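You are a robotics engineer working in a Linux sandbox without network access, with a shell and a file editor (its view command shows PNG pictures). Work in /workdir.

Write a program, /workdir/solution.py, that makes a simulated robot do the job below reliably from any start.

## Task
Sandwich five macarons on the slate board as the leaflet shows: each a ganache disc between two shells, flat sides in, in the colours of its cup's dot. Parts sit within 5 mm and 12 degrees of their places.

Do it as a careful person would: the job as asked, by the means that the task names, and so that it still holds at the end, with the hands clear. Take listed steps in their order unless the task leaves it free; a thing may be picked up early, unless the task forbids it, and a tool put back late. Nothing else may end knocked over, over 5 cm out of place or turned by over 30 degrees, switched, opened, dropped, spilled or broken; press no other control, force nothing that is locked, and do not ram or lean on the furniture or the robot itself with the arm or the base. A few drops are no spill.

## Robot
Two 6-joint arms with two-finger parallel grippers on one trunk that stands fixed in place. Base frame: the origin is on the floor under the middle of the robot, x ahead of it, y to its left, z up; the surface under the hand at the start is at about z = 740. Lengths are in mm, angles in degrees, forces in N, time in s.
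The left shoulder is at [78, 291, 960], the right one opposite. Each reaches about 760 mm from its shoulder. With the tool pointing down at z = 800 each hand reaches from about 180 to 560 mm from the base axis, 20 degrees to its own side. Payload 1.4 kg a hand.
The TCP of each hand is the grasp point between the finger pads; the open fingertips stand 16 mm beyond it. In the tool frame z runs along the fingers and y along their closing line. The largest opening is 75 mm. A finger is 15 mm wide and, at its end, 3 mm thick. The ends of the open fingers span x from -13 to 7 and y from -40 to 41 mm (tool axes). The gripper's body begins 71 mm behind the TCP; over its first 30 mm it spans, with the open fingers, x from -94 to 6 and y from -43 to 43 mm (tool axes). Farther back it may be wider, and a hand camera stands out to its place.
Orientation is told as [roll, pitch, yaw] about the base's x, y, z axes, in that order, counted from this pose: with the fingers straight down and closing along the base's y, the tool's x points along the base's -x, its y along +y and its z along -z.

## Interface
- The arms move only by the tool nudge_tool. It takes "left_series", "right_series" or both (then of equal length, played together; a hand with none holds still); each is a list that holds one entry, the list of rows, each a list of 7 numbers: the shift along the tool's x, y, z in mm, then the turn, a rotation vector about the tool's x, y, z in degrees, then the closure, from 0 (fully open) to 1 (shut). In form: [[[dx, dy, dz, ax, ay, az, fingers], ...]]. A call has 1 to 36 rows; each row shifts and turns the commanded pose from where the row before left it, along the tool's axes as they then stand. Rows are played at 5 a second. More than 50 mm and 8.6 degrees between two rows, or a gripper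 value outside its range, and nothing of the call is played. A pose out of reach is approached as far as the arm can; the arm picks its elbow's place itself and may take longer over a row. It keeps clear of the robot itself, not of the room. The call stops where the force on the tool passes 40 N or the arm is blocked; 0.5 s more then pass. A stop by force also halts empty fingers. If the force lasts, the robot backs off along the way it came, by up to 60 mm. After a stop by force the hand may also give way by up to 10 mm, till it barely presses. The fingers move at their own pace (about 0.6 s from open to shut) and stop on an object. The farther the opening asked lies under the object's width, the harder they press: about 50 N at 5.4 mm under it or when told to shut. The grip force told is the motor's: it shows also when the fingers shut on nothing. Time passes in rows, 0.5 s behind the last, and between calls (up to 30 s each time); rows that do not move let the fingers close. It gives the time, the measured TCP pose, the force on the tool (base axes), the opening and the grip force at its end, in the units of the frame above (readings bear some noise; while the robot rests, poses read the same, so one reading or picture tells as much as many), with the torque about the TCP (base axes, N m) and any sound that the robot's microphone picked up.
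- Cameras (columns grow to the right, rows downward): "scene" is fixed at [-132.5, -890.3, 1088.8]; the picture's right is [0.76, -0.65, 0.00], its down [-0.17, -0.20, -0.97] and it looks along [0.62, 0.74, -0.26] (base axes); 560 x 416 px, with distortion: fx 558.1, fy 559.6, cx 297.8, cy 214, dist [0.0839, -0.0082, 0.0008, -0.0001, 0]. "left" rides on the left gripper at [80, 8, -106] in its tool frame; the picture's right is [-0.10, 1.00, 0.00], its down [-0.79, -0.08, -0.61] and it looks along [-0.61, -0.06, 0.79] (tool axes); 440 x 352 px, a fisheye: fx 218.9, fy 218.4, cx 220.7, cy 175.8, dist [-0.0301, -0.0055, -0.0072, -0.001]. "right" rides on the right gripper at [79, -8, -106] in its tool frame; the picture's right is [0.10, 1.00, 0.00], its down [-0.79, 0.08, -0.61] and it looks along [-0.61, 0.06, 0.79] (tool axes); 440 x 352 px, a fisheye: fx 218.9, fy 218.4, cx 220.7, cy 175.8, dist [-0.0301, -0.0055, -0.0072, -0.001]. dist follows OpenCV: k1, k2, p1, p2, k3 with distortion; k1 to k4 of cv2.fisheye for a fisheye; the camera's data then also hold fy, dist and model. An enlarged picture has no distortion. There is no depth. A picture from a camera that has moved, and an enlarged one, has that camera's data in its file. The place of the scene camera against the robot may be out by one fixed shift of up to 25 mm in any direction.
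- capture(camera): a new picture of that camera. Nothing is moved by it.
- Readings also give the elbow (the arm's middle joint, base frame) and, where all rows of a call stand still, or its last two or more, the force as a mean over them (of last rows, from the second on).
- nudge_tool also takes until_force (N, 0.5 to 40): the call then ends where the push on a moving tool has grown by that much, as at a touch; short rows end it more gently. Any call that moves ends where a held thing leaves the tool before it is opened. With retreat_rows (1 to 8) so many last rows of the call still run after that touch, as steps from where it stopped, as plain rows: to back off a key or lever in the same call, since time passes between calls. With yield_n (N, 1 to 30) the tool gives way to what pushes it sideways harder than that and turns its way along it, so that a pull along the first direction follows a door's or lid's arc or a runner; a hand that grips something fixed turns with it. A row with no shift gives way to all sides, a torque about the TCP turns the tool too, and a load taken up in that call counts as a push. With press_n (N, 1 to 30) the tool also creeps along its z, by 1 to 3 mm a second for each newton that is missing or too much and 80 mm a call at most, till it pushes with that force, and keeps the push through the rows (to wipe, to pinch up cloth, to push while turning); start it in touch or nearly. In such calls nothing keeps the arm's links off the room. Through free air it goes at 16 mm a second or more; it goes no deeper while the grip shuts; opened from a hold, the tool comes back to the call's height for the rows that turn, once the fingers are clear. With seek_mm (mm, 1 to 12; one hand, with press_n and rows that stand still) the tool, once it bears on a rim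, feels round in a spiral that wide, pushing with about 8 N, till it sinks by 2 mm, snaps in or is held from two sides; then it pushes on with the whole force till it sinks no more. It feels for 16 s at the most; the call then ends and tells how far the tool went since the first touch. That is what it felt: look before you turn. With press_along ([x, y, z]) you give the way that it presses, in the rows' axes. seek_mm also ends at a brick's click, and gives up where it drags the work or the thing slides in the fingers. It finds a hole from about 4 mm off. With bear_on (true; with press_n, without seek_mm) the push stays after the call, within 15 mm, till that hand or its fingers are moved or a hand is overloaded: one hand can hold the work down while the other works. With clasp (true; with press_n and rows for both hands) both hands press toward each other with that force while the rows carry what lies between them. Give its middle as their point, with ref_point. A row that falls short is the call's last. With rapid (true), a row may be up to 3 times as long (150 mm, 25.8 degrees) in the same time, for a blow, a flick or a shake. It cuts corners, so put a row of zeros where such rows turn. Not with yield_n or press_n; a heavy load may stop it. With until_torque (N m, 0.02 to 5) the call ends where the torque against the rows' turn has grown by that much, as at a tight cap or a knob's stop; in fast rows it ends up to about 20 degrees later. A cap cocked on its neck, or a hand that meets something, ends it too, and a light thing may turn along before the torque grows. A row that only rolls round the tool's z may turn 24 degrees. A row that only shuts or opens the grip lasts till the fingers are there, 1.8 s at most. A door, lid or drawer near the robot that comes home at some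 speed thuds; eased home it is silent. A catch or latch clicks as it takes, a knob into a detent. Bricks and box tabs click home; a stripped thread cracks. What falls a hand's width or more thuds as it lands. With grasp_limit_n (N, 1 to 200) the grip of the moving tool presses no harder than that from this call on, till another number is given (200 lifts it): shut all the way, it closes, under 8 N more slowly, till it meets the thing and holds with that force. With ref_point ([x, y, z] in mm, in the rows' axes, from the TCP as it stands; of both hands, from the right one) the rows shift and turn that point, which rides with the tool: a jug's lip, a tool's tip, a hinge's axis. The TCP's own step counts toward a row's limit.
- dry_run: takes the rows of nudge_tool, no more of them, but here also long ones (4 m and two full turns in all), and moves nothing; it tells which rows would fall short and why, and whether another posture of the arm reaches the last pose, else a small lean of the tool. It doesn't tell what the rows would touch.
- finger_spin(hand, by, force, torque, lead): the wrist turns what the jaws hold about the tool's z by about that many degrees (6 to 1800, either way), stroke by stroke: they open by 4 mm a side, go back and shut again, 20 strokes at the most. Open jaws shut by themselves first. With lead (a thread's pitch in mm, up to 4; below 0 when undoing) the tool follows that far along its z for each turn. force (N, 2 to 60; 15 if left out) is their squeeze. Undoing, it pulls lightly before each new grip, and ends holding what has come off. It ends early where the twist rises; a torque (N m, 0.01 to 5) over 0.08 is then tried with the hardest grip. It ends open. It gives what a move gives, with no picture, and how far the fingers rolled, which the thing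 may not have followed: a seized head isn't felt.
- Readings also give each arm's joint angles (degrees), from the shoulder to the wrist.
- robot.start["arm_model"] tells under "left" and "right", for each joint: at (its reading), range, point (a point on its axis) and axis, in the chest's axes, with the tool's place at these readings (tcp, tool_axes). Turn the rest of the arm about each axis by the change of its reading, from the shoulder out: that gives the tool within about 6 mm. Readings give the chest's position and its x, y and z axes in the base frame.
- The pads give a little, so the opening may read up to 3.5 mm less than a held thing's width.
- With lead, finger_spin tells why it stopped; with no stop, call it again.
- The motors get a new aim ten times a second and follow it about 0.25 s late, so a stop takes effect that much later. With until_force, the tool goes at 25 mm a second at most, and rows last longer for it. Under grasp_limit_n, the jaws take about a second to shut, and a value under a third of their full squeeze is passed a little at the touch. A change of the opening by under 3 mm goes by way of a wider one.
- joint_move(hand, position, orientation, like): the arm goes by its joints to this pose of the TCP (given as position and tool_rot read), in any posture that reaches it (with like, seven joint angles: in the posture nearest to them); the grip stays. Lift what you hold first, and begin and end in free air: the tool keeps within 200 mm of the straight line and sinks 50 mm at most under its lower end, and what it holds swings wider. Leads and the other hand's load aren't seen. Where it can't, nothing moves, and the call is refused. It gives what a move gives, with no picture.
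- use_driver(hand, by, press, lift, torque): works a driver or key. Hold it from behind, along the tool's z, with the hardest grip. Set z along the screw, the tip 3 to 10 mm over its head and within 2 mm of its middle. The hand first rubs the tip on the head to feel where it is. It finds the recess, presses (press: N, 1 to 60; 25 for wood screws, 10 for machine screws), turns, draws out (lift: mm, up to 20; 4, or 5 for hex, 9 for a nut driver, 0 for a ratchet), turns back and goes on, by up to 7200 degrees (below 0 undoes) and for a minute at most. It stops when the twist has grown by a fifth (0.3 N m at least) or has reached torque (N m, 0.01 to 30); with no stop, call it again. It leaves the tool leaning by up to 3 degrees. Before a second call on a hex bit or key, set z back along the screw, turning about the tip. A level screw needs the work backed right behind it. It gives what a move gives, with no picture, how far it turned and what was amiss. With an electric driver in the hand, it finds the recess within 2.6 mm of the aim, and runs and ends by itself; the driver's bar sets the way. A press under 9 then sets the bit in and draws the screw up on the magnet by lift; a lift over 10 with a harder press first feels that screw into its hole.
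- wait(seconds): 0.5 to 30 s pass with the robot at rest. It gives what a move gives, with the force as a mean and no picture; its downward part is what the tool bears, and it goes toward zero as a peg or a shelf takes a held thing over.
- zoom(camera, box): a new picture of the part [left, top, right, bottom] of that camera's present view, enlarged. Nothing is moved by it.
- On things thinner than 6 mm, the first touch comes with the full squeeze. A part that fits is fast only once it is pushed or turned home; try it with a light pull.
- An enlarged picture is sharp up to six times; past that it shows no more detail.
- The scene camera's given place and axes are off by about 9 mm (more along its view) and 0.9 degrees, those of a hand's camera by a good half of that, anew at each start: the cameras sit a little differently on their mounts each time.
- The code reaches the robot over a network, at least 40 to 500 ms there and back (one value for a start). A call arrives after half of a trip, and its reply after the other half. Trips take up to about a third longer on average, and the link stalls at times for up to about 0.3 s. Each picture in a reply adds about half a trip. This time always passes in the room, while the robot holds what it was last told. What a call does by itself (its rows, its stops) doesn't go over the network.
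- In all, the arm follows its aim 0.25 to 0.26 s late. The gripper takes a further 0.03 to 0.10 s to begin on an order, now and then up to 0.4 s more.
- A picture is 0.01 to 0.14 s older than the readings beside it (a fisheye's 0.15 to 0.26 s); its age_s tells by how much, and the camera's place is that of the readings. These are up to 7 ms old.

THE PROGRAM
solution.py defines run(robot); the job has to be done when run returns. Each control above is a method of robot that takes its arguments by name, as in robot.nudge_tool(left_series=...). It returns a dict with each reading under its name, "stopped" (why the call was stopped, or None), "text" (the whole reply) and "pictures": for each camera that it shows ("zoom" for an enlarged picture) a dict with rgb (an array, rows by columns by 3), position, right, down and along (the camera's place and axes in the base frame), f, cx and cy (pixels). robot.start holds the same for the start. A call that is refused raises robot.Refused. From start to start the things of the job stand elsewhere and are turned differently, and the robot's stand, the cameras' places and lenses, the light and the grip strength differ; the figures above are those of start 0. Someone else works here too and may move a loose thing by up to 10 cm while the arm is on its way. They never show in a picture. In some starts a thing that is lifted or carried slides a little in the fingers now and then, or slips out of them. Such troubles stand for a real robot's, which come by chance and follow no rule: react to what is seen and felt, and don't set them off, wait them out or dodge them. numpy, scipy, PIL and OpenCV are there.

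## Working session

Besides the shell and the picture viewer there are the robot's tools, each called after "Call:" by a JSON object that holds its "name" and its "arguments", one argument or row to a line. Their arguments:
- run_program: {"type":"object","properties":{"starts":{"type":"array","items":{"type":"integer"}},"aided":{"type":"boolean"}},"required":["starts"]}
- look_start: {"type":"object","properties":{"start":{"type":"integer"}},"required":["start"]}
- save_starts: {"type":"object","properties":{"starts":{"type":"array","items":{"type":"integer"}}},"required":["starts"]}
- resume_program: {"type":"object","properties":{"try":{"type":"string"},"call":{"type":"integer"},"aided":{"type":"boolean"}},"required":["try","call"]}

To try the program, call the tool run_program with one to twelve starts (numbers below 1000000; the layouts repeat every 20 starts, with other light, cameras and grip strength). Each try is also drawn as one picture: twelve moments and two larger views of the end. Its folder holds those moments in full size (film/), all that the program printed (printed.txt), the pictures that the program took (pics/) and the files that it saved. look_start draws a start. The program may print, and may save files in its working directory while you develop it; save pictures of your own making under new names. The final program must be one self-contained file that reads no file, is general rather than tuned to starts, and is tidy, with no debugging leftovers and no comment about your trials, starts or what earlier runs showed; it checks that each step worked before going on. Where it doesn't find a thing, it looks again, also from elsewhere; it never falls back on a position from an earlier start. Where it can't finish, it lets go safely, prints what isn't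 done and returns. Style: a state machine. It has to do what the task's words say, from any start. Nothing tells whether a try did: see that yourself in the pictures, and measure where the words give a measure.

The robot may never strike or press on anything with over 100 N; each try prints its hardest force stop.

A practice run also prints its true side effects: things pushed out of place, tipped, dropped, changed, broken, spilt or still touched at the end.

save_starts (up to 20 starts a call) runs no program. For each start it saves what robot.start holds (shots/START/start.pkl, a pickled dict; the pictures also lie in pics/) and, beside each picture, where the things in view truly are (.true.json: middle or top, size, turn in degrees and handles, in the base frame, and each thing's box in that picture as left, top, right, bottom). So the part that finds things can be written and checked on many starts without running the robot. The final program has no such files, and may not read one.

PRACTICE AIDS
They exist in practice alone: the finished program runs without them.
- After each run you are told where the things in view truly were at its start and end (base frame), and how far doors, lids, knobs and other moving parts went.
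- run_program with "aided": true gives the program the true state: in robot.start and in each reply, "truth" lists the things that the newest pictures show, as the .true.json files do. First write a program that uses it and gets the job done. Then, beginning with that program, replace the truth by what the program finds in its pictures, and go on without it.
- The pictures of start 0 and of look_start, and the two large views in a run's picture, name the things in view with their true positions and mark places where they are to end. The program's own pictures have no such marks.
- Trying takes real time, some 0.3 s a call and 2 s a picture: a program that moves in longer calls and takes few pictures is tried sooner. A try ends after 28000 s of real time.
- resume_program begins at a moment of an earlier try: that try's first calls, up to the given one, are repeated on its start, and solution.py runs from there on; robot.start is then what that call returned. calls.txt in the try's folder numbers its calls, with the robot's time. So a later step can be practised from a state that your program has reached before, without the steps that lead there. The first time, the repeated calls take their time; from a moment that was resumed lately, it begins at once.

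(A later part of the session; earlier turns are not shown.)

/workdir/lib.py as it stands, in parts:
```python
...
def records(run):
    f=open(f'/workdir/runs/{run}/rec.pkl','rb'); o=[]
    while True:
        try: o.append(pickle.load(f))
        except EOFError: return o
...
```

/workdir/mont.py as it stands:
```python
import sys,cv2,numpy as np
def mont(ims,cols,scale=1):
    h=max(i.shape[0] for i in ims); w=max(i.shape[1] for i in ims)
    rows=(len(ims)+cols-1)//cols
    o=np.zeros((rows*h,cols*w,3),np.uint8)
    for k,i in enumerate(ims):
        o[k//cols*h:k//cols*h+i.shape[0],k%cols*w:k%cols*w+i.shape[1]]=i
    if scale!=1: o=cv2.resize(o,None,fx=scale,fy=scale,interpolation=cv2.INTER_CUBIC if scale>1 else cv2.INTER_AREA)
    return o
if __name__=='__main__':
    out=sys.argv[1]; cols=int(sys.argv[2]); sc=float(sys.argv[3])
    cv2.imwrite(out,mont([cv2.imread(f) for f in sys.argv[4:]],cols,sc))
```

```bash
cd /workdir && python3 score.py $(ls runs | grep ^033); for r in 223 226 227 229 232 234 235 233; do echo "--- $r"; awk '/FAULT/{print NR": "$0} /press_n/{print NR": "$0} /^== SWAP/{print NR": "$0}' runs/033_start$r/log.txt | sed -e "s/'press_along.*}//" | cut -c1-150; done
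```

```text
start223 l1.7>1.6 g3.5>3.5 u3.0>3.0 | l1.4>0.5 g1.4>1.7 u3.6>3.4 | l2.7>0.8 g2.4>5.5 u - > -  | l0.9>0.7 g0.7>0.7 u1.9>1.9 | l0.7>1.0 g2.2>2.2 u1.5>1.5
start226 l0.6>0.8 g2.6>2.6 u1.7>1.7 | l1.2>0.8 g2.1>2.1 u3.0>3.0 | l1.0>1.0 g2.6>4.2 u2.1>2.1 | l2.3>1.2 g1.3>1.5 u1.4>1.4 | l0.9>0.9 g0.9>0.9 u1.8>1.8
start227 l1.1>0.4 g1.6>1.6 u2.0>2.0 | l4.2>0.8 g2.2>2.2 u0.9>0.9 | l0.4>0.4 g0.6>3.4 u2.0>2.0 | l1.5>0.7 g2.1>1.5 u - > -  | l0.8>0.8 g0.8>0.3 u1.7>1.7
start229 l1.6>0.4 g1.9>1.8 u1.4>1.4 | l1.7>0.3 g0.9>1.1 u1.9>1.9 | l0.3>0.3 g1.3>2.0 u3.0>3.0 | l1.1>0.9 g1.2>2.2 u1.1>1.1 | l2.5>0.6 g1.5>2.0 u1.5>1.5
start232 l0.8>0.7 g1.5>1.5 u0.7>0.7 | l0.4>0.4 g1.2>1.2 u2.0>2.0 | l0.9>0.6 g2.5>2.5 u0.6>0.6 | l1.0>0.2 g2.4>2.4 u2.2>2.2 | l0.6>0.6 g1.2>1.2 u2.0>2.0
start233 l0.6>0.7 g0.7>0.7 u1.6>1.6 | l3.1>4.7 g0.4>6.2 u - > -  | l1.5>0.6 g2.8>2.5 u0.6>0.6 | l2.1>0.2 g0.2>0.2 u1.9>1.9 | l1.6>1.0 g2.0>2.0 u2.5>2.5
start234 l1.1>1.1 g1.4>1.4 u1.9>1.9 | l1.5>0.5 g0.8>1.5 u0.7>0.7 | l0.6>0.6 g3.8>2.3 u1.6>1.6 | l1.8>0.8 g0.3>0.3 u1.2>1.2 | l0.4>0.6 g1.8>1.8 u1.1>1.1
start235 l1.9>2.2 g0.3>0.3 u1.2>1.2 | l1.7>1.0 g0.7>0.7 u1.8>1.8 | l0.9>0.9 g1.5>1.5 u1.8>1.8 | l4.4>0.8 g0.4>0.4 u2.4>2.4 | l2.5>2.5 g3.2>3.2 u3.3>3.2
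--- 223
192:   FAULT flip purple lower shell True
226:  move l 20 {'press_n': 4,  t 157.4 F [-3.5, -1.2, 3.6] w 39.9 11.9  
392:   FAULT drop green lower shell [ 443.3 -314.6  807.2] from goal 30.814940943066595
835:   FAULT drop raspberry ganache [430.9 -76.4 805.6] from goal 27.421018964701485
1088:   FAULT flip yellow upper shell True
1120:  move r 20 {'press_n': 4,  t 599.4 F [-1.6, 4.1, 4.3] w 38.7 13.0  
1367:   FAULT drop purple upper shell [ 410.6 -216.4  806.1] from goal 37.48389347913583
--- 226
190:   FAULT flip yellow lower shell True
223:  move l 20 {'press_n': 4,  t 146.6 F [-1.7, 4.1, 4.2] w 38.9 11.5  
436:   FAULT drop green lower shell [ 360.9 -292.1  809.7] from goal 29.831564707738725
841:   FAULT drop raspberry ganache [293.5 -46.4 804.5] from goal 39.96338805147327
979:   FAULT flip green upper shell True
1011:  move r 20 {'press_n': 4,  t 571.9 F [1.6, -1.8, -0.5] w 27.3 0.6 stopped in row 19 (right hand): the held thing left the tool; the commanded po
1029: == SWAP green upper shell
1038: == SWAP green upper shell
1047: == SWAP green upper shell
1191:   FAULT drop purple upper shell [ 293.6 -141.3  805.4] from goal 22.666746531156967
1451:  move r 20 {'press_n': 6,  t 804.1 F [-9.2, 9.5, 20.0] w 40.3 8.3  
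--- 227
164:   FAULT drop yellow lower shell [ 394.8 -189.9  804.2] from goal 39.26033714249316
308:   FAULT flip purple lower shell True
342:  move l 20 {'press_n': 4,  t 218.2 F [-0.3, -1.8, 9.7] w 39.9 11.7  
362: == SWAP purple lower shell
431: == SWAP purple lower shell
442: == SWAP purple lower shell
607:  move l 20 {'press_n': 6,  t 382.5 F [-3.1, 4.5, 7.9] w 39.8 9.7  
928:   FAULT drop caramel ganache [ 410.6 -286.2  806.6] from goal 43.95307632475783
1245:   FAULT flip purple upper shell True
1280:  move r 20 {'press_n': 4,  t 721.5 F [-0.4, 4.7, 4.3] w 38.9 6.2  
1299: == SWAP purple upper shell
1308: == SWAP purple upper shell
1317: == SWAP purple upper shell
1583:   FAULT drop brown upper shell [ 450.6 -280.2  804.6] from goal 26.228546091300736
2055:  move r 20 {'press_n': 6,  t 1116.0 F [-1.8, 5.8, 6.9] w 40.0 8.2  
--- 229
164:   FAULT drop blue lower shell [ 402.5 -330.7  803.5] from goal 42.758957011148375
248:   FAULT flip green lower shell True
282:  move l 20 {'press_n': 4,  t 197.4 F [-4.0, 6.3, 7.0] w 39.0 11.5  
894:   FAULT drop caramel ganache [ 410.2 -315.7  804.1] from goal 23.62662288862176
1207:   FAULT flip brown upper shell True
1241:  move l 20 {'press_n': 4,  t 723.9 F [-1.8, 3.6, 3.1] w 39.3 13.0  
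1262: == SWAP brown upper shell
1273: == SWAP brown upper shell
1352:   FAULT drop brown upper shell [ 455.8 -302.1  807.2] from goal 22.660074230573247
1368: == SWAP brown upper shell
1929:  move l 20 {'press_n': 6,  t 1167.7 F [-3.9, 1.8, 3.6] w 38.9 8.2  
--- 232
185:   FAULT drop purple lower shell [ 367.4 -245.3  804.9] from goal 22.18816046756882
762:   FAULT drop caramel ganache [ 326.  -282.3  805.9] from goal 44.753516763240064
918:   FAULT flip brown upper shell True
952:  move r 20 {'press_n': 4,  t 648.5 F [-0.7, 4.6, 3.7] w 38.6 13.5  
970: == SWAP brown upper shell
979: == SWAP brown upper shell
988: == SWAP brown upper shell
1014:   FAULT drop blue upper shell [ 409.3 -341.5  801.8] from goal 38.989714783152515
1437:  move r 20 {'press_n': 6,  t 964.6 F [-1.4, 2.5, 4.3] w 39.8 10.2  
--- 234
190:   FAULT flip brown lower shell True
396:   FAULT drop purple lower shell [ 465.3 -218.2  808.4] from goal 34.73047589484
761:   FAULT drop vanilla ganache [ 409.3 -177.6  806.4] from goal 33.871340748421645
1110:   FAULT flip green upper shell False
1268:   FAULT drop purple upper shell [ 469.2 -221.1  805.6] from goal 40.054169869663234
1284: == SWAP purple upper shell
1517: == SWAP purple upper shell
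1526: == SWAP purple upper shell
1693: == SWAP purple upper shell
1731:  move r 20 {'press_n': 4,  t 1101.2 F [-10.3, 9.5, 22.1] w 40.0 11.2  
--- 235
190:   FAULT flip green lower shell True
224:  move l 20 {'press_n': 4,  t 185.4 F [-0.7, 3.6, 4.3] w 39.7 11.6  
458:   FAULT drop brown lower shell [ 480.5 -285.2  805.4] from goal 33.44244557819986
757:   FAULT drop raspberry ganache [ 450.4 -355.2  804.3] from goal 36.08926669153792
960:   FAULT flip yellow upper shell True
996:  move l 20 {'press_n': 4,  t 643.6 F [-1.1, 4.0, 3.4] w 39.7 6.1  
1014: == SWAP yellow upper shell
1023: == SWAP yellow upper shell
1032: == SWAP yellow upper shell
1291:   FAULT drop green upper shell [ 445.9 -152.1  803.6] from goal 45.87984179390854
1592:  move l 20 {'press_n': 6,  t 1058.7 F [-0.5, 4.6, 5.5] w 39.1 7.1  
--- 233
192:   FAULT flip brown lower shell True
224:  move l 20 {'press_n': 4,  t 173.9 F [-4.1, 0.1, 4.2] w 39.4 14.2  
546:   FAULT drop yellow lower shell [349.9 -26.1 805.5] from goal 30.95526713581932
814:   FAULT drop caramel ganache [ 317.4 -197.2  805.9] from goal 36.97632094728813
999:   FAULT flip yellow upper shell True
1034:  move r 20 {'press_n': 4,  t 677.5 F [-2.7, 2.8, 4.7] w 38.8 10.3  
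1089: == SWAP yellow upper shell
1098: == SWAP yellow upper shell
1107: == SWAP yellow upper shell
1203:   FAULT drop purple upper shell [352.3 -88.3 804.3] from goal 34.20349455237891
1541:  move r 20 {'press_n': 6,  t 1039.9 F [-2.6, 2.9, 5.2] w 39.0 10.1  
1560: == SWAP yellow upper shell
1605:  move r 20 {'press_n': 8,  t 1086.1 F [-3.9, 3.3, 7.7] w 38.8 9.7  
1624: == SWAP yellow upper shell
1669:  move r 20 {'press_n': 4,  t 1133.0 F [-4.6, 0.0, 3.6] w 38.8 13.0  
```

```bash
cd /workdir && python3 t83.py 033; sed -n '1690,1800p' runs/033_start233/log.txt | grep -v "^ pic\|board\|^ move" | cut -c1-170
```

```text
lower 46 mean [ 0.  -0.1] sd [0.4 0.4] >2: 0 >3: 0
    blue 0.11    brown 0.22    green 0.25    purple 0.54    yellow 0.44
ganache 41 mean [0.1 0. ] sd [0.4 0.4] >2: 0 >3: 0
    caramel 0.25    chocolate 0.50    mango 0.22    raspberry 0.18    vanilla 0.12
upper 40 mean [ 0.1 -0. ] sd [0.5 0.6] >2: 1 >3: 0
    blue 0.55    brown 0.63    green 0.25    purple 0.00    yellow 0.82
  obs ['yelu 0.1'] 1 drift [-0.4 -0.7 -0.2] z [4.3]
== GRASP yellow upper shell
   to [ 337.1 -428.   748.8] -25 5 miss [-0.9  0.5 -0.7]
   to [ 337.1 -428.   745.8] -25 5 miss [-1.   0.2  1.8]
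   to [ 334.  -431.7  805. ] -25 5 miss [ 3.   2.6 -0.8]
== CARRY yellow upper shell
   to [343.4 -62.5 805. ] 40 5 miss [0.7 0.1 1.2]
== AIM yellow upper shell
  obs [] 9 drift [-0.  -0.6 -0.1] z [ 0.5 -1.5  0.3  1.   0.9  0.6  0.4  0.   0. ]
  below [0.8 1.6 0. ] ('TRUE', (array([-0. ,  1.4, -0.4]), 0))
  held [-6.4  0.  -2.2] miss [ 1.6  0.2 -3.6] 0.75 1.00 0
== CLOSE_IN yellow upper shell
   to [343.3 -61.5 783.3] 40 5 miss [ 0.6  0.3 -0.3]
  obs [] 8 drift [ 0.  -0.7  0.1] z [-2.2  0.2  0.6  0.3  0.4  0.2 -0.2 -0.2]
  held [-6.1  0.4 -3.8] miss [ 3.1 -1.3 -2.8] 0.50 0.74 0
== SET_DOWN yellow upper shell
   to [344.1 -59.8 778.2] 40 5 miss [ 0.1 -0.3 -0.7]
   to [344.1 -59.8 775.4] 40 5 miss [-0.1  0.3  1.2]
   to [344.1 -59.8 775.4] 40 5 miss [-0.2 -0.3  0.3]
  obs [] 7 drift [-0.  -0.2  0.2] z [-0.8  0.7  0.7  0.2 -0.1 -0.  -0.5]
  held [-4.6 -0.3 -4. ] miss [2.3 0.1 1.3] 0.54 0.75 0
  rests [-2.9 -1.6  2. ] by grip [-2.8 -1.5  1.9] ('TRUE', (array([-3. , -1.6,  1.4]), 163))
   to [343.4 -59.6 789.9] 40 5 miss [ 0.5  0.5 -0.8]
== CLOSE_IN yellow upper shell
   to [346.3 -58.  783.9] 40 5 miss [ 1.   0.2 -0.7]
  obs [] 7 drift [-1.2  0.7 -0.1] z [-1.2  0.1  0.7  0.7  0.4  0.6 -0.1]
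  held [-1.8 -0.3 -3.6] miss [-3.2  0.5 -2.1] 0.64 0.88 5
== SET_DOWN yellow upper shell
   to [344.4 -60.4 776.7] 40 5 miss [ 0.3 -0.1  0.1]
   to [344.4 -60.4 773.9] 40 5 miss [-0.7  0.1  0.8]
   to [344.4 -60.4 773.9] 40 5 miss [-0.2 -0.2  0.7]
  obs [] 7 drift [-0.9  0.9  0.5] z [-0.2  0.5 -0.   0.2  0.1  0.  -0.3]
  held [-5.   0.1 -5.5] miss [ 1.8 -0.5  1.5] 0.52 0.74 0
  rests [-1.7 -1.9  2.8] by grip [-1.7 -1.8  2.7] ('TRUE', (array([-2. , -1.6,  1.4]), 166))
   to [344.4 -60.6 789.3] 40 5 miss [ 0.1 -0.6 -2.1]
== CLOSE_IN yellow upper shell
   to [346.1 -58.7 782.5] 40 5 miss [1.6 1.6 0.5]
  obs [] 7 drift [-0.5  0.3 -0.1] z [ 0.5  0.1  0.9  0.6  0.4  0.4 -0.3]
  held [-2.6 -0.3 -4.9] miss [-2.4  0.6 -1.4] 0.73 1.00 0
== SET_DOWN yellow upper shell
   to [344.9 -60.5 775.8] 40 5 miss [-0.2  0.3 -0.3]
   to [344.9 -60.5 773. ] 40 5 miss [-0.7 -0.2  0.9]
   to [344.9 -60.5 773. ] 40 5 miss [-0.1 -0.4  0.8]
  obs [] 7 drift [-0.6  0.9  0.4] z [-0.3  0.4  0.7  0.1  0.3 -0.  -0.4]
  held [-4.9  0.2 -6.4] miss [ 4.7 -1.5 -3.2] 0.55 0.91 0
  rests [-2.3 -2.8  3.9] by grip [-2.2 -2.3  3.5] ('TRUE', (array([-2. , -0.6,  0.4]), 171))
== RELEASE yellow upper shell
   to [344.6 -60.2 805. ] 40 5 miss [-0.  -1.5 -0.1]
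== CHECK yellow upper shell
  obs ['yelu 0.1'] 8 drift [-0.8  0.2 -0.8] z [-7.1  0.4  1.   0.8  0.6  1.1  0.2  0.1]
  check [-3.8 -4.4 -0.3] 0.04685740638098257 ('TRUE', (array([-2. , -2.6,  0.4]), 179))
== CHOOSE yellow upper shell
  plan yellow upper shell right 15.0 None 0.0
== APPROACH yellow upper shell
   to [341.8 -64.4 805. ] 40 15 miss [ 0.1 -0.8  0.3]
  obs ['yelu 0.0'] 8 drift [-1.   0.4 -0.8] z [-1.9 -0.3 -0.1  1.4  0.8  0.8  0.5 -0.1]
  side 0.01874296255239303
   to [341.2 -65.1 787.1] 40 15 miss [-1.6 -0.  -0.7]
  obs [] 7 drift [-0.1 -0.  -0.3] z [-0.1  0.8 -0.2  0.6  0.1  0.1 -0.1]
   to [340.4 -65.5 805. ] 40 15 miss [1.2 0.2 0.3]
== SEEK_PART yellow upper shell
   to [344.2 -62.6 855. ] 40 10 miss [1.  1.4 1. ]
  obs [] 8 drift [-0.2  0.   0.6] z [-0.6  3.2  4.6  3.2  3.8  3.1  1.8  0.9]
```

```bash
cd /workdir && sed -n '1583,2030p' runs/033_start227/log.txt | grep -v "^ pic\|board\|^ move\|obs" | cut -c1-190 | head -120
```

```text
  FAULT drop brown upper shell [ 450.6 -280.2  804.6] from goal 26.228546091300736
== SEEK_PART brown upper shell
   to [ 450.6 -280.2  855. ] 3 10 miss [ 0.4  1.3 -3.2]
  leaning [ 477.6 -251.7  758.1] (array([ 484.3, -248.4,  754.1]), array([-7.9, 39.6,  0. ]), '0.71 0.85', True) ('TRUE', ([441.0, -304.0, 759.0], 179))
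== CHOOSE brown upper shell
  plan brown upper shell right 20.0 [327.1  81.9 749. ] 3.9984662673951226
== STRADDLE brown upper shell
   to [ 481.1 -248.8  820. ] 7 20 miss [-0.   1.2  2. ]
  leaning [ 478.1 -250.   758.1] (array([ 488.1, -247.7,  748.8]), array([-6.2, 37.5,  0. ]), '0.70 0.81', True) ('TRUE', ([473.0, -245.0, 753.0], 142))
   to [ 484.8 -248.1  805. ] 7 20 miss [-1.2  0.2  0.3]
  leaning [ 479.4 -250.9  758.1] (array([ 478.7, -248.2,  760.6]), array([-8.2, 39.8,  0. ]), '0.61 0.77', True) ('TRUE', ([473.0, -245.0, 753.0], 142))
== SEEK_PART brown upper shell
   to [ 488.1 -247.7  855. ] 7 10 miss [5.4 0.3 0.3]
  leaning [ 479.6 -252.2  758.1] (array([ 482.4, -251. ,  759.9]), array([-3. , 42.9,  0. ]), '0.75 0.75', True) ('TRUE', ([473.0, -245.0, 753.0], 142))
  leaning [ 583.6 -398.2  758.1] (array([ 591.7, -408.2,  756.5]), array([-21.3,  26.7,   0. ]), '0.38 0.38', True) ('TRUE', ([473.0, -245.0, 753.0], 142))
   to [ 418.1 -247.7  855. ] 8 10 miss [-1.2  0.1  2.2]
  leaning [ 479.  -249.6  758.1] (array([ 480. , -249. ,  760.3]), array([-7.7, 40.2,  0. ]), '0.70 0.87', True) ('TRUE', ([473.0, -245.0, 753.0], 142))
== CHOOSE brown upper shell
  plan brown upper shell right 30.0 [327.1  81.9 749. ] 5.781935811327782
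== STRADDLE brown upper shell
   to [ 477.8 -249.3  820. ] 7 30 miss [-0.9 -0.7 -0.5]
== SEEK_PART brown upper shell
   to [ 480. -249.  855.] 7 10 miss [ 2.1  0.4 -0.3]
  leaning [ 479.1 -252.2  758.1] (array([ 486.5, -250. ,  750.5]), array([-5.7, 42. ,  0. ]), '0.80 0.80', True) ('TRUE', ([473.0, -245.0, 753.0], 142))
== CHOOSE brown upper shell
  plan brown upper shell right 20.0 [327.1  81.9 749. ] 8.39757511206648
== STRADDLE brown upper shell
   to [ 483.2 -250.3  820. ] 7 20 miss [-2.9  0.2  0.7]
  leaning [ 477.2 -251.   758.1] (array([ 479. , -248.9,  760.5]), array([-8.1, 39.9,  0. ]), '0.64 0.78', True) ('TRUE', ([473.0, -245.0, 753.0], 142))
== SEEK_PART brown upper shell
   to [ 486.5 -250.   855. ] 7 10 miss [ 2.8  1.4 -0.6]
  leaning [ 478.4 -252.   758.1] (array([ 484.3, -251.2,  754.2]), array([-2. , 42.2,  0. ]), '0.77 0.77', True) ('TRUE', ([473.0, -245.0, 753.0], 142))
  leaning [ 584.4 -398.   758.1] (array([ 590.8, -389.3,  755.5]), array([-3.5, 26.2,  0. ]), '0.36 0.36', True) ('TRUE', ([473.0, -245.0, 753.0], 142))
   to [ 416.5 -250.   855. ] 8 10 miss [ 0.   0.6 -0.1]
  leaning [ 477.3 -253.   758.1] (array([ 482.3, -249.9,  756.6]), array([-7.9, 40.5,  0. ]), '0.77 0.96', True) ('TRUE', ([473.0, -245.0, 753.0], 142))
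== CHOOSE brown upper shell
  plan brown upper shell right 30.0 [327.1  81.9 749. ] 9.954993040332816
== STRADDLE brown upper shell
   to [ 480.1 -250.2  820. ] 7 30 miss [-1.9  0.5 -1.3]
  leaning [ 477.3 -252.5  758.1] (array([ 472.7, -250.9,  764.2]), array([-5.9, 37.3,  0. ]), '0.54 0.71', True) ('TRUE', ([473.0, -245.0, 753.0], 142))
== SEEK_PART brown upper shell
   to [ 482.3 -249.9  855. ] 7 10 miss [ 0.7 -0.2 -0. ]
  leaning [ 478.7 -253.8  758.1] (array([ 482.8, -252.2,  758. ]), array([-4.7, 43.3,  0. ]), '0.77 0.77', True) ('TRUE', ([473.0, -245.0, 753.0], 142))
   to [ 412.3 -249.9  855. ] 8 10 miss [-0.   0.8  0.3]
  leaning [ 478.9 -253.3  758.1] (array([ 485.3, -250.7,  753.6]), array([-7.3, 41.8,  0. ]), '0.71 0.87', True) ('TRUE', ([473.0, -245.0, 753.0], 142))
== CHOOSE brown upper shell
  plan brown upper shell right 40.0 [327.1  81.9 749. ] 11.99664242315119
== STRADDLE brown upper shell
   to [ 484.2 -250.8  820. ] 7 40 miss [-1.8  0.9 -2.2]
== SEEK_PART brown upper shell
   to [ 485.3 -250.7  855. ] 7 10 miss [ 2.1 -0.2  1.3]
  leaning [ 479.8 -254.1  758.1] (array([ 484.1, -252.9,  755.6]), array([-3.3, 42.6,  0. ]), '0.71 0.71', True) ('TRUE', ([473.0, -245.0, 753.0], 142))
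   to [ 415.3 -250.7  855. ] 8 10 miss [0.5 0.9 0.3]
  leaning [ 478.1 -254.6  758.1] (array([ 482.4, -251.7,  757. ]), array([-8. , 39.4,  0. ]), '0.77 0.91', True) ('TRUE', ([473.0, -245.0, 753.0], 142))
== CHOOSE brown upper shell
  plan brown upper shell right 20.0 [327.1  81.9 749. ] 11.635384815263237
== STRADDLE brown upper shell
   to [ 479.1 -252.   820. ] 7 20 miss [1.1 1.2 1.2]
  leaning [ 479.7 -253.3  758.1] (array([ 480.5, -251. ,  759.2]), array([-7.2, 41.1,  0. ]), '0.61 0.74', True) ('TRUE', ([473.0, -245.0, 753.0], 142))
== SEEK_PART brown upper shell
   to [ 482.4 -251.7  855. ] 7 10 miss [3.7 0.9 0.7]
  leaning [ 483.7 -253.4  758.1] (array([ 485.5, -253.1,  752.7]), array([-2.2, 41.2,  0. ]), '0.77 0.77', True) ('TRUE', ([473.0, -245.0, 753.0], 142))
   to [ 412.4 -251.7  855. ] 8 10 miss [-1.4  0.3  0.1]
  leaning [ 478.5 -253.4  758.1] (array([ 483. , -251.2,  756.7]), array([-7.8, 42. ,  0. ]), '0.77 0.96', True) ('TRUE', ([473.0, -245.0, 753.0], 142))
== CHOOSE brown upper shell
  plan brown upper shell right 30.0 [327.1  81.9 749. ] 13.972460756521723
== STRADDLE brown upper shell
   to [ 480.8 -251.5  820. ] 7 30 miss [-2.9  0.6 -2.1]
== SEEK_PART brown upper shell
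   to [ 483.  -251.2  855. ] 7 10 miss [ 3.2 -0.6 -0.3]
  leaning [ 479.9 -254.3  758.1] (array([ 483.5, -252.3,  756.3]), array([-7. , 40.8,  0. ]), '0.73 0.75', True) ('TRUE', ([473.0, -245.0, 753.0], 142))
   to [ 413.  -251.2  855. ] 8 10 miss [0.9 0.  0.9]
  leaning [ 479.6 -253.9  758.1] (array([ 485.7, -251.6,  753.1]), array([-6.7, 38.9,  0. ]), '0.71 0.89', True) ('TRUE', ([473.0, -245.0, 753.0], 142))
== CHOOSE brown upper shell
  plan brown upper shell right 20.0 [327.1  81.9 749. ] 16.141757767848375
== STRADDLE brown upper shell
   to [ 482.5 -252.   820. ] 6 20 miss [-0.6  2.4 -0.5]
  leaning [ 479.8 -254.7  758.1] (array([ 488.4, -251.4,  749.4]), array([-4.8, 39.8,  0. ]), '0.64 0.73', True) ('TRUE', ([473.0, -245.0, 753.0], 142))
== SEEK_PART brown upper shell
   to [ 485.7 -251.6  855. ] 6 10 miss [ 1.8 -0.5  0.9]
  leaning [ 479.  -254.3  758.1] (array([ 484.2, -250.9,  754.2]), array([-8.3, 39.9,  0. ]), '0.77 0.80', True) ('TRUE', ([473.0, -245.0, 753.0], 142))
   to [ 415.7 -251.6  855. ] 8 10 miss [ 1.4 -2.7 -2. ]
  leaning [ 478.7 -253.2  758.1] (array([ 483.6, -250.3,  755.9]), array([-8.3, 40.2,  0. ]), '0.73 0.85', True) ('TRUE', ([473.0, -245.0, 753.0], 142))
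== CHOOSE brown upper shell
  plan brown upper shell right 40.0 [327.1  81.9 749. ] 15.77211655847804
== STRADDLE brown upper shell
   to [ 482.5 -250.4  820. ] 7 40 miss [-2.1  2.8  0.8]
== SEEK_PART brown upper shell
   to [ 483.6 -250.3  855. ] 7 10 miss [ 0.8 -0.1  0.2]
  leaning [ 478.8 -253.3  758.1] (array([ 484.8, -252.9,  754.3]), array([-2.6, 42.3,  0. ]), '0.75 0.75', True) ('TRUE', ([473.0, -245.0, 753.0], 142))
   to [ 413.6 -250.3  855. ] 8 10 miss [ 0.1  0.3 -1. ]
  leaning [ 479.  -252.9  758.1] (array([ 483.1, -251. ,  756.4]), array([-7.6, 40.7,  0. ]), '0.71 0.87', True) ('TRUE', ([473.0, -245.0, 753.0], 142))
== CHOOSE brown upper shell
  plan brown upper shell right 20.0 [327.1  81.9 749. ] 16.751562988101128
== STRADDLE brown upper shell
   to [ 480.4 -252.9  820. ] 37 20 miss [0.  1.3 0.7]
  leaning [ 479.1 -254.9  758.1] (array([ 485.6, -250. ,  751.9]), array([-6.3, 38. ,  0. ]), '0.84 0.85', True) ('TRUE', ([473.0, -245.0, 753.0], 142))
   to [ 483.  -251.9  805. ] 37 20 miss [-0.5  0.5  0.1]
  leaning [ 478.4 -251.9  758.1] (array([ 481.6, -252.3,  758. ]), array([-7.5, 39.6,  0. ]), '0.77 0.78', True) ('TRUE', ([473.0, -245.0, 753.0], 142))
== SEEK_PART brown upper shell
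   to [ 485.6 -250.   855. ] 7 10 miss [1.1 1.  0.2]
  leaning [ 479.1 -252.8  758.1] (array([ 485.9, -249.8,  751.4]), array([-7.5, 39. ,  0. ]), '0.73 0.76', True) ('TRUE', ([473.0, -245.0, 753.0], 142))
   to [ 415.6 -250.   855. ] 8 10 miss [-0.3 -0.8  1.8]
  leaning [ 479.2 -253.9  758.1] (array([ 482.4, -250.8,  757.5]), array([-8. , 41.1,  0. ]), '0.71 0.87', True) ('TRUE', ([473.0, -245.0, 753.0], 142))
== CHOOSE brown upper shell
  plan brown upper shell right 30.0 [327.1  81.9 749. ] 17.36338224463968
== STRADDLE brown upper shell
   to [ 480.7 -252.1  820. ] 37 30 miss [ 1.1  0.2 -0.7]
  leaning [ 478.  -250.3  758.1] (array([ 480.7, -254.7,  758.6]), array([-4.7, 40.5,  0. ]), '0.75 0.78', True) ('TRUE', ([473.0, -245.0, 753.0], 142))
== SEEK_PART brown upper shell
   to [ 482.4 -250.8  855. ] 7 10 miss [ 0.1  0.4 -0.4]
  leaning [ 479.1 -251.2  758.1] (array([ 483.5, -251.3,  758.2]), array([-3.4, 43.5,  0. ]), '0.79 0.79', True) ('TRUE', ([473.0, -245.0, 753.0], 142))
   to [ 412.4 -250.8  855. ] 8 10 miss [ 1.4  1.  -0.9]
  leaning [ 478.  -251.3  758.1] (array([ 482.2, -249.6,  757.6]), array([-7.5, 40.3,  0. ]), '0.73 0.89', True) ('TRUE', ([473.0, -245.0, 753.0], 142))
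== CHOOSE brown upper shell
  plan brown upper shell right 20.0 [327.1  81.9 749. ] 17.357558353513056
== STRADDLE brown upper shell
   to [ 479.1 -248.3  820. ] -23 20 miss [-2.   0.1  0.3]
  leaning [ 478.6 -251.8  758.1] (array([ 488.3, -250.9,  749.2]), array([-4.9, 38.3,  0. ]), '0.75 0.84', True) ('TRUE', ([473.0, -245.0, 753.0], 142))
   to [ 485.  -251.3  805. ] 7 20 miss [ 2.4 -0.5  1.5]
```

```bash
cd /workdir && sed -n '1669,1692p;1800,1900p' runs/033_start233/log.txt | grep -v "board\|^ move" | cut -c1-170; cat pf.py; ls runs/033_start233/pics | tail -3
```

```text
== SEEK_PART yellow upper shell
   to [ 354.1 -425.2  805. ] 8 -36 miss [ 7.4  0.3 -9.2]
   to [ 354.1 -425.2  855. ] -23 10 miss [0.5 1.5 0.6]
 pic 605 capture right
  obs [] 3 drift [-0.4  0.3  0. ] z [0.2 3.1 2.8]
  find yellow upper shell [ 337.6 -431.   749. ] 1.67 0.29
== CHOOSE yellow upper shell
  plan yellow upper shell right 5.0 None 1.388888888888889
== APPROACH yellow upper shell
   to [ 333.1 -428.9  805. ] -25 5 miss [-1.2 -1.9 -0.7]
 pic 607 zoom right
  obs ['yelu 0.3'] 1 drift [-0.   0.  -0.1] z [7.3]
  side 0.11714351595245641
   to [ 335.8 -430.2  759.6] -25 5 miss [ 0.1  1.8 -0.6]
 pic 609 zoom right
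  obs ['yelu 0.1'] 1 drift [-0.4 -0.7 -0.2] z [4.3]
== GRASP yellow upper shell
   to [274.2 -62.6 855. ] 48 10 miss [ 0.3  0.6 -0.4]
 pic 647 capture right
  obs ['yelu 0.0'] 12 drift [-0.4 -0.1  0. ] z [-3.2 -0.7  0.1  4.8  4.6 -1.1  4.4  0.2  2.9  1.  -0.2  3.8]
== CHOOSE yellow upper shell
  plan yellow upper shell left 15.0 None 0.0
   to [ 265. -443.  965.] -35 0 miss [-0.5  0.7  0.3]
== APPROACH yellow upper shell
   to [341.8 -59.6 805. ] -52 15 miss [ 0.4  1.9 -1.2]
 pic 650 zoom left
  obs ['yelu 0.0'] 10 drift [ 0.8  0.4 -0.1] z [ 2.7  1.3 -3.3  0.3  1.1  0.6  1.4  1.3  0.8  3.1]
  side 1.0
   to [348.8 -59.8 787.5] -52 15 miss [ 1.2 -1.2  0.4]
 pic 652 zoom left
  obs ['yelu 1.0'] 9 drift [-0.6 -0.8  0.1] z [ 2.7  1.1 -2.9  0.8  0.7  1.   1.   0.6  2.9]
== GRASP yellow upper shell
   to [348.6 -59.4 777.6] -52 15 miss [-0.5 -0.1  0.3]
   to [348.6 -59.4 774.6] -52 15 miss [-0.1  0.9 -0.8]
   to [348.6 -59.  805. ] -52 15 miss [-0.4  1.1 -0.7]
== CARRY yellow upper shell
   to [346.5 -54.  805. ] -51 15 miss [-0.  -0.1  1.3]
== AIM yellow upper shell
 pic 658 zoom left
  obs [] 8 drift [-1.4 -0.8 -0.6] z [2.3 3.3 1.  1.6 1.6 1.7 1.3 3.7]
  below [-3.1  0.2  0.5] ('TRUE', (array([-3. , -0.6,  0.6]), 1))
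  held [-5.2 -0.  -3.4] miss [-0.5 -0.5 -1.9] 0.66 0.88 0
== CLOSE_IN yellow upper shell
   to [346.6 -53.7 781.3] -51 15 miss [ 0.  -0.5  1.4]
 pic 660 zoom left
  obs [] 8 drift [-0.8 -0.8  0.3] z [0.6 0.1 0.  0.9 0.5 1.  0.7 2.9]
  held [-5.9 -0.4 -5. ] miss [ 1.5  0.3 -2.4] 0.68 0.95 0
== SET_DOWN yellow upper shell
   to [346.7 -54.1 775.6] -51 15 miss [-0.3  0.3  0.4]
   to [346.7 -54.1 772.8] -51 15 miss [-0.2  0.4 -0.4]
 pic 663 zoom left
  obs [] 8 drift [-0.3 -0.4  0.4] z [ 0.3  0.1 -0.2  0.8  0.4  1.1  0.9  3. ]
  held [-5.6 -0.2 -5.7] miss [ 0.4  0.1 -0.9] 0.52 0.76 0
  rests [-0.   1.3  2.9] by grip [0.1 1.  2.7] ('TRUE', (array([-2. ,  3.4,  1.4]), 177))
== RELEASE yellow upper shell
   to [346.6 -53.6 805. ] -51 15 miss [-0.3  0.6 -0.6]
== CHECK yellow upper shell
 pic 666 zoom left
  obs ['yelu 1.0'] 9 drift [-0.5  0.  -0.8] z [ 2.5  1.5 -0.1  0.3  1.4  1.3  1.6  1.1  3.3]
  check [-1.5 -1.1  0.5] 1.0 ('TRUE', (array([-4. ,  2.4,  0.4]), 180))
== CHOOSE yellow upper shell
== INSPECT yellow upper shell
   to [203. 505. 965.] 55 0 miss [ 0.7 -0.2 -1.5]
   to [342.3   6.4 820. ] 47 15 miss [ 0.2  0.1 -0. ]
== CHECK green upper shell
 pic 669 zoom right
  obs ['greu -1.0'] 4 drift [ 0.5 -0.5 -0.1] z [0.5 3.7 0.3 0.4]
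  check [-1.3  0.2  0.3] -1.0 ('TRUE', (array([-1.6,  0.5,  0.4]), 0))
== CHOOSE green upper shell
== INSPECT green upper shell
   to [ 265. -443.  965.] -35 0 miss [0.1 0.5 1.5]
   to [344.9 -55.5 820. ] -51 15 miss [-1.5 -0.3 -1.4]
== CHECK yellow upper shell
 pic 672 zoom left
  obs ['yelu 1.0'] 8 drift [1.2 0.7 0. ] z [ 2.6  1.4 -1.7  0.8  2.1  1.1  0.2  3.3]
  check [-1.9 -0.6  0.8] 1.0 ('TRUE', (array([-4. ,  2.4,  0.4]), 180))
== CHOOSE yellow upper shell
== INSPECT yellow upper shell
   to [203. 505. 965.] 55 0 miss [-0.8 -1.8  1.5]
   to [ 348.2 -124.5  820. ] 31 15 miss [ 1.4 -1.  -0.6]
== CHECK purple upper shell
 pic 675 zoom right
  obs ['puru -1.0'] 10 drift [-0.4 -0.5 -0.3] z [ 0.6 -0.7  3.5  1.2  0.2  0.9  1.3  0.1  0.3 -0. ]
  check [-0.1  0.6  0.3] -1.0 ('TRUE', (array([-0.5,  0.3,  0.4]), 0))
== CHOOSE purple upper shell
== INSPECT purple upper shell
# montage of the saved pictures of a run: run from to [cols]
import sys,glob,os,cv2,numpy as np
run,a,b=sys.argv[1].replace('_','_start'),int(sys.argv[2]),int(sys.argv[3]); cols=int(sys.argv[4]) if len(sys.argv)>4 else 3
ims=[]; w=1320//cols
for f in sorted(glob.glob(f'runs/{run}/pics/*.png')):
    n=int(os.path.basename(f).split('_')[0])
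    if a<=n<=b:
        im=cv2.resize(cv2.imread(f),(w,int(w*.8)),interpolation=cv2.INTER_AREA); cv2.putText(im,os.path.basename(f),(3,14),0,.45,(0,255,255),1); ims.append(im)
while len(ims)%cols: ims.append(0*ims[0])
cv2.imwrite('v/a.png',np.vstack([np.hstack(ims[i:i+cols]) for i in range(0,len(ims),cols)]))
735_zoom.png
737_zoom.json
737_zoom.png
```

```bash
cd /workdir && cat > pr.py <<'EOF'
# montage of recorded pictures by log number: run n1 n2 ...
from lib import *
run=sys.argv[1].replace('_','_start'); R=records(run); ims=[]; cols=min(3,len(sys.argv)-2); w=1320//cols if cols>1 else 700
for n in map(int,sys.argv[2:]):
    p=list(R[n][2]['pictures'].values())[0]
    im=cv2.resize(np.ascontiguousarray(p['rgb'][...,::-1]),(w,int(w*.8)),interpolation=cv2.INTER_AREA); cv2.putText(im,str(n),(3,14),0,.45,(0,255,255),1); ims.append(im)
    print(n,[(t['name'],t['centre'],t['tilt']) for t in R[n][2].get('truth',[]) if t['size'][0]<50][:6])
while len(ims)%cols: ims.append(0*ims[0])
cv2.imwrite('v/a.png',np.vstack([np.hstack(ims[i:i+cols]) for i in range(0,len(ims),cols)]))
EOF
python3 pr.py 033_233 605 607 609 650 666 672 | cut -c1-250
```

```text
605 [('green shell', [345.0, 15.0, 759.0], 180), ('chocolate ganache disc', [345.0, 15.0, 768.0], 0), ('green shell', [344.0, 15.0, 778.0], 0), ('yellow shell', [348.0, -51.0, 759.0], 180), ('mango ganache disc', [349.0, -50.0, 768.0], 0), ('yellow s
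607 [('green shell', [345.0, 15.0, 759.0], 180), ('chocolate ganache disc', [345.0, 15.0, 768.0], 0), ('green shell', [344.0, 15.0, 778.0], 0), ('yellow shell', [348.0, -51.0, 759.0], 180), ('mango ganache disc', [349.0, -50.0, 768.0], 0), ('yellow s
609 [('green shell', [345.0, 15.0, 759.0], 180), ('chocolate ganache disc', [345.0, 15.0, 768.0], 0), ('green shell', [344.0, 15.0, 778.0], 0), ('yellow shell', [348.0, -51.0, 759.0], 180), ('mango ganache disc', [349.0, -50.0, 768.0], 0), ('yellow s
650 [('green shell', [345.0, 15.0, 759.0], 180), ('chocolate ganache disc', [345.0, 15.0, 768.0], 0), ('green shell', [344.0, 15.0, 778.0], 0), ('yellow shell', [349.0, -53.0, 759.0], 179), ('mango ganache disc', [350.0, -49.0, 769.0], 1), ('yellow s
666 [('green shell', [345.0, 15.0, 759.0], 180), ('chocolate ganache disc', [345.0, 15.0, 768.0], 0), ('green shell', [344.0, 15.0, 778.0], 0), ('yellow shell', [349.0, -52.0, 759.0], 180), ('mango ganache disc', [343.0, -53.0, 768.0], 0), ('yellow s
672 [('green shell', [345.0, 15.0, 759.0], 180), ('chocolate ganache disc', [345.0, 15.0, 768.0], 0), ('green shell', [344.0, 15.0, 778.0], 0), ('yellow shell', [349.0, -52.0, 759.0], 180), ('mango ganache disc', [343.0, -53.0, 768.0], 0), ('yellow s
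```

View /workdir/v/a.png

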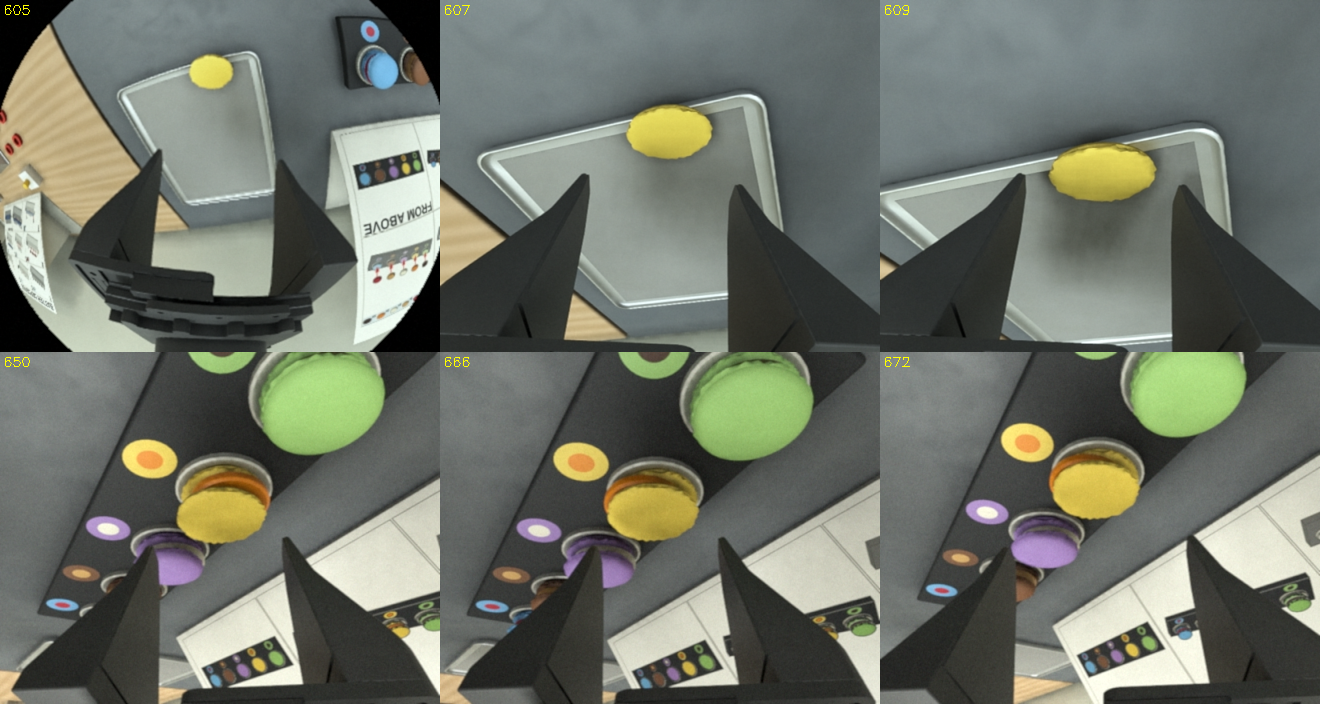

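```bash
cd /workdir && cat > t85.py <<'EOF'
import sys,re,glob,numpy as np
from collections import defaultdict
D=defaultdict(list)
for f in sum((sorted(glob.glob(f'runs/{p}*/log.txt')) for p in sys.argv[1:]),[]):
    for i,l in enumerate(open(f)):
        if l.startswith('=='): st=l.split()
        if l.startswith('  check') and st[3]!='ganache':
            v=float(l.split(']')[1].split()[0]); D['check',st[3],st[2]].append(v)
            if v*(1 if st[3]=='upper' else -1)>0.3: print(f,i,l.strip()[:130])
        if l.startswith('  side') and st[3]!='ganache': D['side',st[3],st[2]].append(float(l.split()[1]))
for k in sorted(D):
    print(k,len(D[k]),np.histogram(D[k],[-1.1,-.7,-.4,-.1,.1,.4,.7,1.1])[0])
EOF
python3 t85.py 021 022 023 024 028 032 033
```

```text
runs/023_start122/log.txt 976 check [0.9 0.3 0. ] 0.5907172302555262 ('TRUE', (array([0.6, 0.8, 0.4]), 0))
runs/023_start122/log.txt 1058 check [-0.9 -0.1  0.1] 0.6 ('TRUE', (array([-2. ,  0.3,  0.4]), 0))
runs/023_start122/log.txt 1187 check [ 0.2 -1.5  0.1] 0.501437561883675 ('TRUE', (array([-0.2, -0.4,  0.4]), 0))
runs/023_start132/log.txt 1038 check [-1.3 -0.7  0.1] 0.6 ('TRUE', (array([-0.9,  0.2,  0.4]), 0))
runs/023_start133/log.txt 893 check [-1.1  0.8 -0.1] 0.6 ('TRUE', (array([-1.9,  1.2,  0.4]), 0))
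runs/028_start132/log.txt 1380 check [ 0.4 -0.7  0. ] 0.608535420324215 ('TRUE', (array([0.6, 0.1, 0.4]), 0))
runs/028_start202/log.txt 1238 check [ 5.4 -0.2  0.2] 0.6 ('TRUE', (array([5.8, 0.6, 0.4]), 0))
runs/028_start202/log.txt 1295 check [-0.5  0.5  0.2] 0.4115728116235714 ('TRUE', (array([-0.2,  0.6,  0.4]), 0))
runs/028_start203/log.txt 956 check [ 0.5 -0.2  0.1] 0.6 ('TRUE', (array([-0.7,  0.3,  0.4]), 0))
runs/028_start203/log.txt 1015 check [-0.5  1.  -0.1] 0.6 ('TRUE', (array([0.4, 0.9, 0.4]), 0))
runs/028_start203/log.txt 1127 check [ 0.4 -0.3  0. ] 0.6 ('TRUE', (array([ 0.4, -0.6,  0.4]), 0))
runs/028_start203/log.txt 1235 check [-0.3 -0.9  0.2] 0.6 ('TRUE', (array([ 0.5, -1.6,  0.4]), 0))
runs/028_start203/log.txt 1363 check [ 0.8 -0.8  0.1] 0.6 ('TRUE', (array([ 0.4, -1.2,  0.4]), 0))
runs/028_start203/log.txt 1374 check [-0.2 -0.7  0.3] 1.0 ('TRUE', (array([ 0.5, -1.6,  0.4]), 0))
runs/028_start203/log.txt 1392 check [ 0.  -0.5  0.2] 1.0 ('TRUE', (array([ 0.4, -0.6,  0.4]), 0))
runs/028_start203/log.txt 1401 check [ 0.5 -1.4  0.1] 1.0 ('TRUE', (array([ 0.4, -1.2,  0.4]), 0))
runs/028_start203/log.txt 1410 check [0.5 0.1 0.2] 1.0 ('TRUE', (array([-0.7,  0.3,  0.4]), 0))
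runs/028_start212/log.txt 832 check [ 0.1 -0.7  0.2] 0.5042550537086933 ('TRUE', (array([0.6, 0.1, 0.4]), 0))
runs/028_start212/log.txt 1056 check [ 1.5 -2.   0.2] 0.3726604551451639 ('TRUE', (array([ 2.1, -1.8,  0.4]), 0))
runs/028_start212/log.txt 1204 check [ 1.4 -1.9  0.4] 0.47287676672751633 ('TRUE', (array([ 2.1, -1.8,  0.4]), 0))
runs/028_start213/log.txt 918 check [ 2.2 -5.5 -0. ] 0.6 ('TRUE', (array([ 2.1, -5.8,  0.4]), 0))
runs/032_start222/log.txt 2084 check [ 1.7 -1.   2.2] 0.35192469075200367 ('TRUE', (array([ 2. , -0.7,  1.4]), 6))
runs/032_start223/log.txt 967 check [ 0.2 -0.1 -0.1] 0.6 ('TRUE', (array([ 0.4, -0.1,  0.4]), 0))
runs/032_start223/log.txt 1115 check [-3.2 -0.   0. ] 1.0 ('TRUE', (array([-2.6, -0.6,  0.4]), 0))
runs/032_start223/log.txt 1172 check [-1.  -0.4  0.1] 1.0 ('TRUE', (array([-0.6, -0.6,  0.4]), 0))
runs/032_start223/log.txt 1286 check [ 0.5 -0.1  0.1] 0.6 ('TRUE', (array([ 1.5, -0.6,  0.4]), 0))
runs/032_start223/log.txt 1418 check [ 0.8 -1.2  0.2] 0.6 ('TRUE', (array([ 0.4, -1.2,  0.4]), 0))
runs/032_start223/log.txt 1427 check [0.5 0.1 0.1] 1.0 ('TRUE', (array([ 1.5, -0.6,  0.4]), 0))
runs/032_start223/log.txt 1445 check [-0.7 -0.1  0.1] 1.0 ('TRUE', (array([-0.6, -0.6,  0.4]), 0))
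runs/032_start223/log.txt 1454 check [ 0.6 -1.3  0.3] 1.0 ('TRUE', (array([ 0.4, -1.2,  0.4]), 0))
runs/032_start226/log.txt 1286 check [ 0.8 -0.3  0.1] 0.6 ('TRUE', (array([0.8, 0.2, 0.4]), 0))
runs/032_start226/log.txt 1542 check [0.8 0.2 0.2] 0.6876093018516491 ('TRUE', (array([1.6, 0.6, 0.4]), 0))
runs/032_start226/log.txt 1552 check [1.1 0.3 0.2] 1.0 ('TRUE', (array([1.6, 0.6, 0.4]), 0))
runs/032_start226/log.txt 1690 check [ 0.3  1.2 -0.1] 0.7671764759139513 ('TRUE', (array([-0.2,  2.2,  0.4]), 0))
runs/032_start227/log.txt 1253 check [-0.2 -0.1  0. ] 0.6 ('TRUE', (array([-0.7, -0.2,  0.4]), 0))
runs/033_start223/log.txt 1204 check [ 3.  -0.5 -0. ] 0.6 ('TRUE', (array([ 3.4, -1.1,  0.4]), 0))
runs/033_start223/log.txt 1217 check [ 2.8 -0.7 -0.1] 1.0 ('TRUE', (array([ 3.4, -1.1,  0.4]), 0))
runs/033_start223/log.txt 1285 check [ 2.  -0.8  0.1] 0.6 ('TRUE', (array([ 1.3, -0.7,  0.4]), 0))
runs/033_start223/log.txt 1527 check [ 1.4 -1.4  0.3] 0.6 ('TRUE', (array([ 2.5, -1.6,  0.4]), 0))
runs/033_start223/log.txt 1639 check [ 0.6  1.8 -0.1] 0.6 ('TRUE', (array([0.4, 1.8, 0.4]), 0))
runs/033_start223/log.txt 1648 check [ 1.3 -1.3  0.3] 1.0 ('TRUE', (array([ 2.5, -1.6,  0.4]), 0))
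runs/033_start223/log.txt 1657 check [ 3.6 -3.  -0.1] 1.0 ('TRUE', (array([ 4.4, -3.1,  0.4]), 0))
runs/033_start223/log.txt 1835 check [ 2.8 -0.1  0. ] 0.76 ('TRUE', (array([ 3.4, -0.1,  0.4]), 0))
runs/033_start223/log.txt 1844 check [ 0.5  1.6 -0.1] 1.0 ('TRUE', (array([0.4, 1.8, 0.4]), 0))
runs/033_start223/log.txt 1853 check [ 2.4 -0.5  0. ] 1.0 ('TRUE', (array([ 1.3, -0.7,  0.4]), 0))
runs/033_start226/log.txt 1103 check [2.  0.6 0. ] 0.6 ('TRUE', (array([2.8, 1.2, 0.4]), 0))
runs/033_start226/log.txt 1252 check [-0.6 -0.1  0.2] 0.44777982560656493 ('TRUE', (array([ 1.2, -0.7,  0.4]), 0))
runs/033_start226/log.txt 1389 check [ 0.9 -0.1  0.2] 0.6 ('TRUE', (array([2. , 0.7, 0.4]), 0))
runs/033_start226/log.txt 1516 check [0.5 0.5 0.2] 0.773225594666485 ('TRUE', (array([1.6, 0.6, 0.4]), 0))
runs/033_start226/log.txt 1525 check [0.5 0.4 0.2] 1.0 ('TRUE', (array([1.6, 0.6, 0.4]), 0))
runs/033_start226/log.txt 1534 check [1.3 0.4 0.2] 1.0 ('TRUE', (array([2.8, 1.2, 0.4]), 0))
runs/033_start226/log.txt 1543 check [1.  0.  0.3] 1.0 ('TRUE', (array([2. , 0.7, 0.4]), 0))
runs/033_start227/log.txt 1426 check [ 1.9 -0.9  0.1] 0.6 ('TRUE', (array([ 1.3, -1.2,  0.4]), 0))
runs/033_start233/log.txt 1396 check [-1.1  0.6 -0.2] 0.6 ('TRUE', (array([-1.9,  0.2,  0.4]), 0))
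runs/033_start233/log.txt 1863 check [-1.5 -1.1  0.5] 1.0 ('TRUE', (array([-4. ,  2.4,  0.4]), 180))
runs/033_start233/log.txt 1885 check [-1.9 -0.6  0.8] 1.0 ('TRUE', (array([-4. ,  2.4,  0.4]), 180))
runs/033_start235/log.txt 1202 check [-0.6 -1.3  0.3] 0.6 ('TRUE', (array([-0.5, -1.8,  0.4]), 0))
('check', 'lower', 'blue') 40 [ 0  0  0  0  0  0 40]
('check', 'lower', 'brown') 41 [ 0  0  0  0  0  0 41]
('check', 'lower', 'green') 37 [ 0  0  0  0  0  2 35]
('check', 'lower', 'purple') 39 [ 0  0  0  0  0  0 39]
('check', 'lower', 'yellow') 40 [ 0  0  0  0  1  1 38]
('check', 'upper', 'blue') 73 [53  4  1  5  1  7  2]
('check', 'upper', 'brown') 70 [46  1  3  2  3 12  3]
('check', 'upper', 'green') 77 [61  2  2  1  1  4  6]
('check', 'upper', 'purple') 74 [55  1  6  2  1  4  5]
('check', 'upper', 'yellow') 76 [60  1  0  1  2  5  7]
('side', 'lower', 'blue') 43 [ 0  0  0  0  0  0 43]
('side', 'lower', 'brown') 78 [ 0  0  0  0  0  1 77]
('side', 'lower', 'green') 63 [ 1  0  0  1  0  0 61]
('side', 'lower', 'purple') 58 [ 5  0  0  0  0  0 53]
('side', 'lower', 'yellow') 53 [ 3  0  0  0  0  0 50]
('side', 'upper', 'blue') 64 [58  0  0  1  0  0  5]
('side', 'upper', 'brown') 111 [78  2  1  0  0  0 30]
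('side', 'upper', 'green') 76 [62  1  0  2  0  0 11]
('side', 'upper', 'purple') 91 [67  2  1  3  1  0 17]
('side', 'upper', 'yellow') 72 [51  2  0  2  1  0 16]
```

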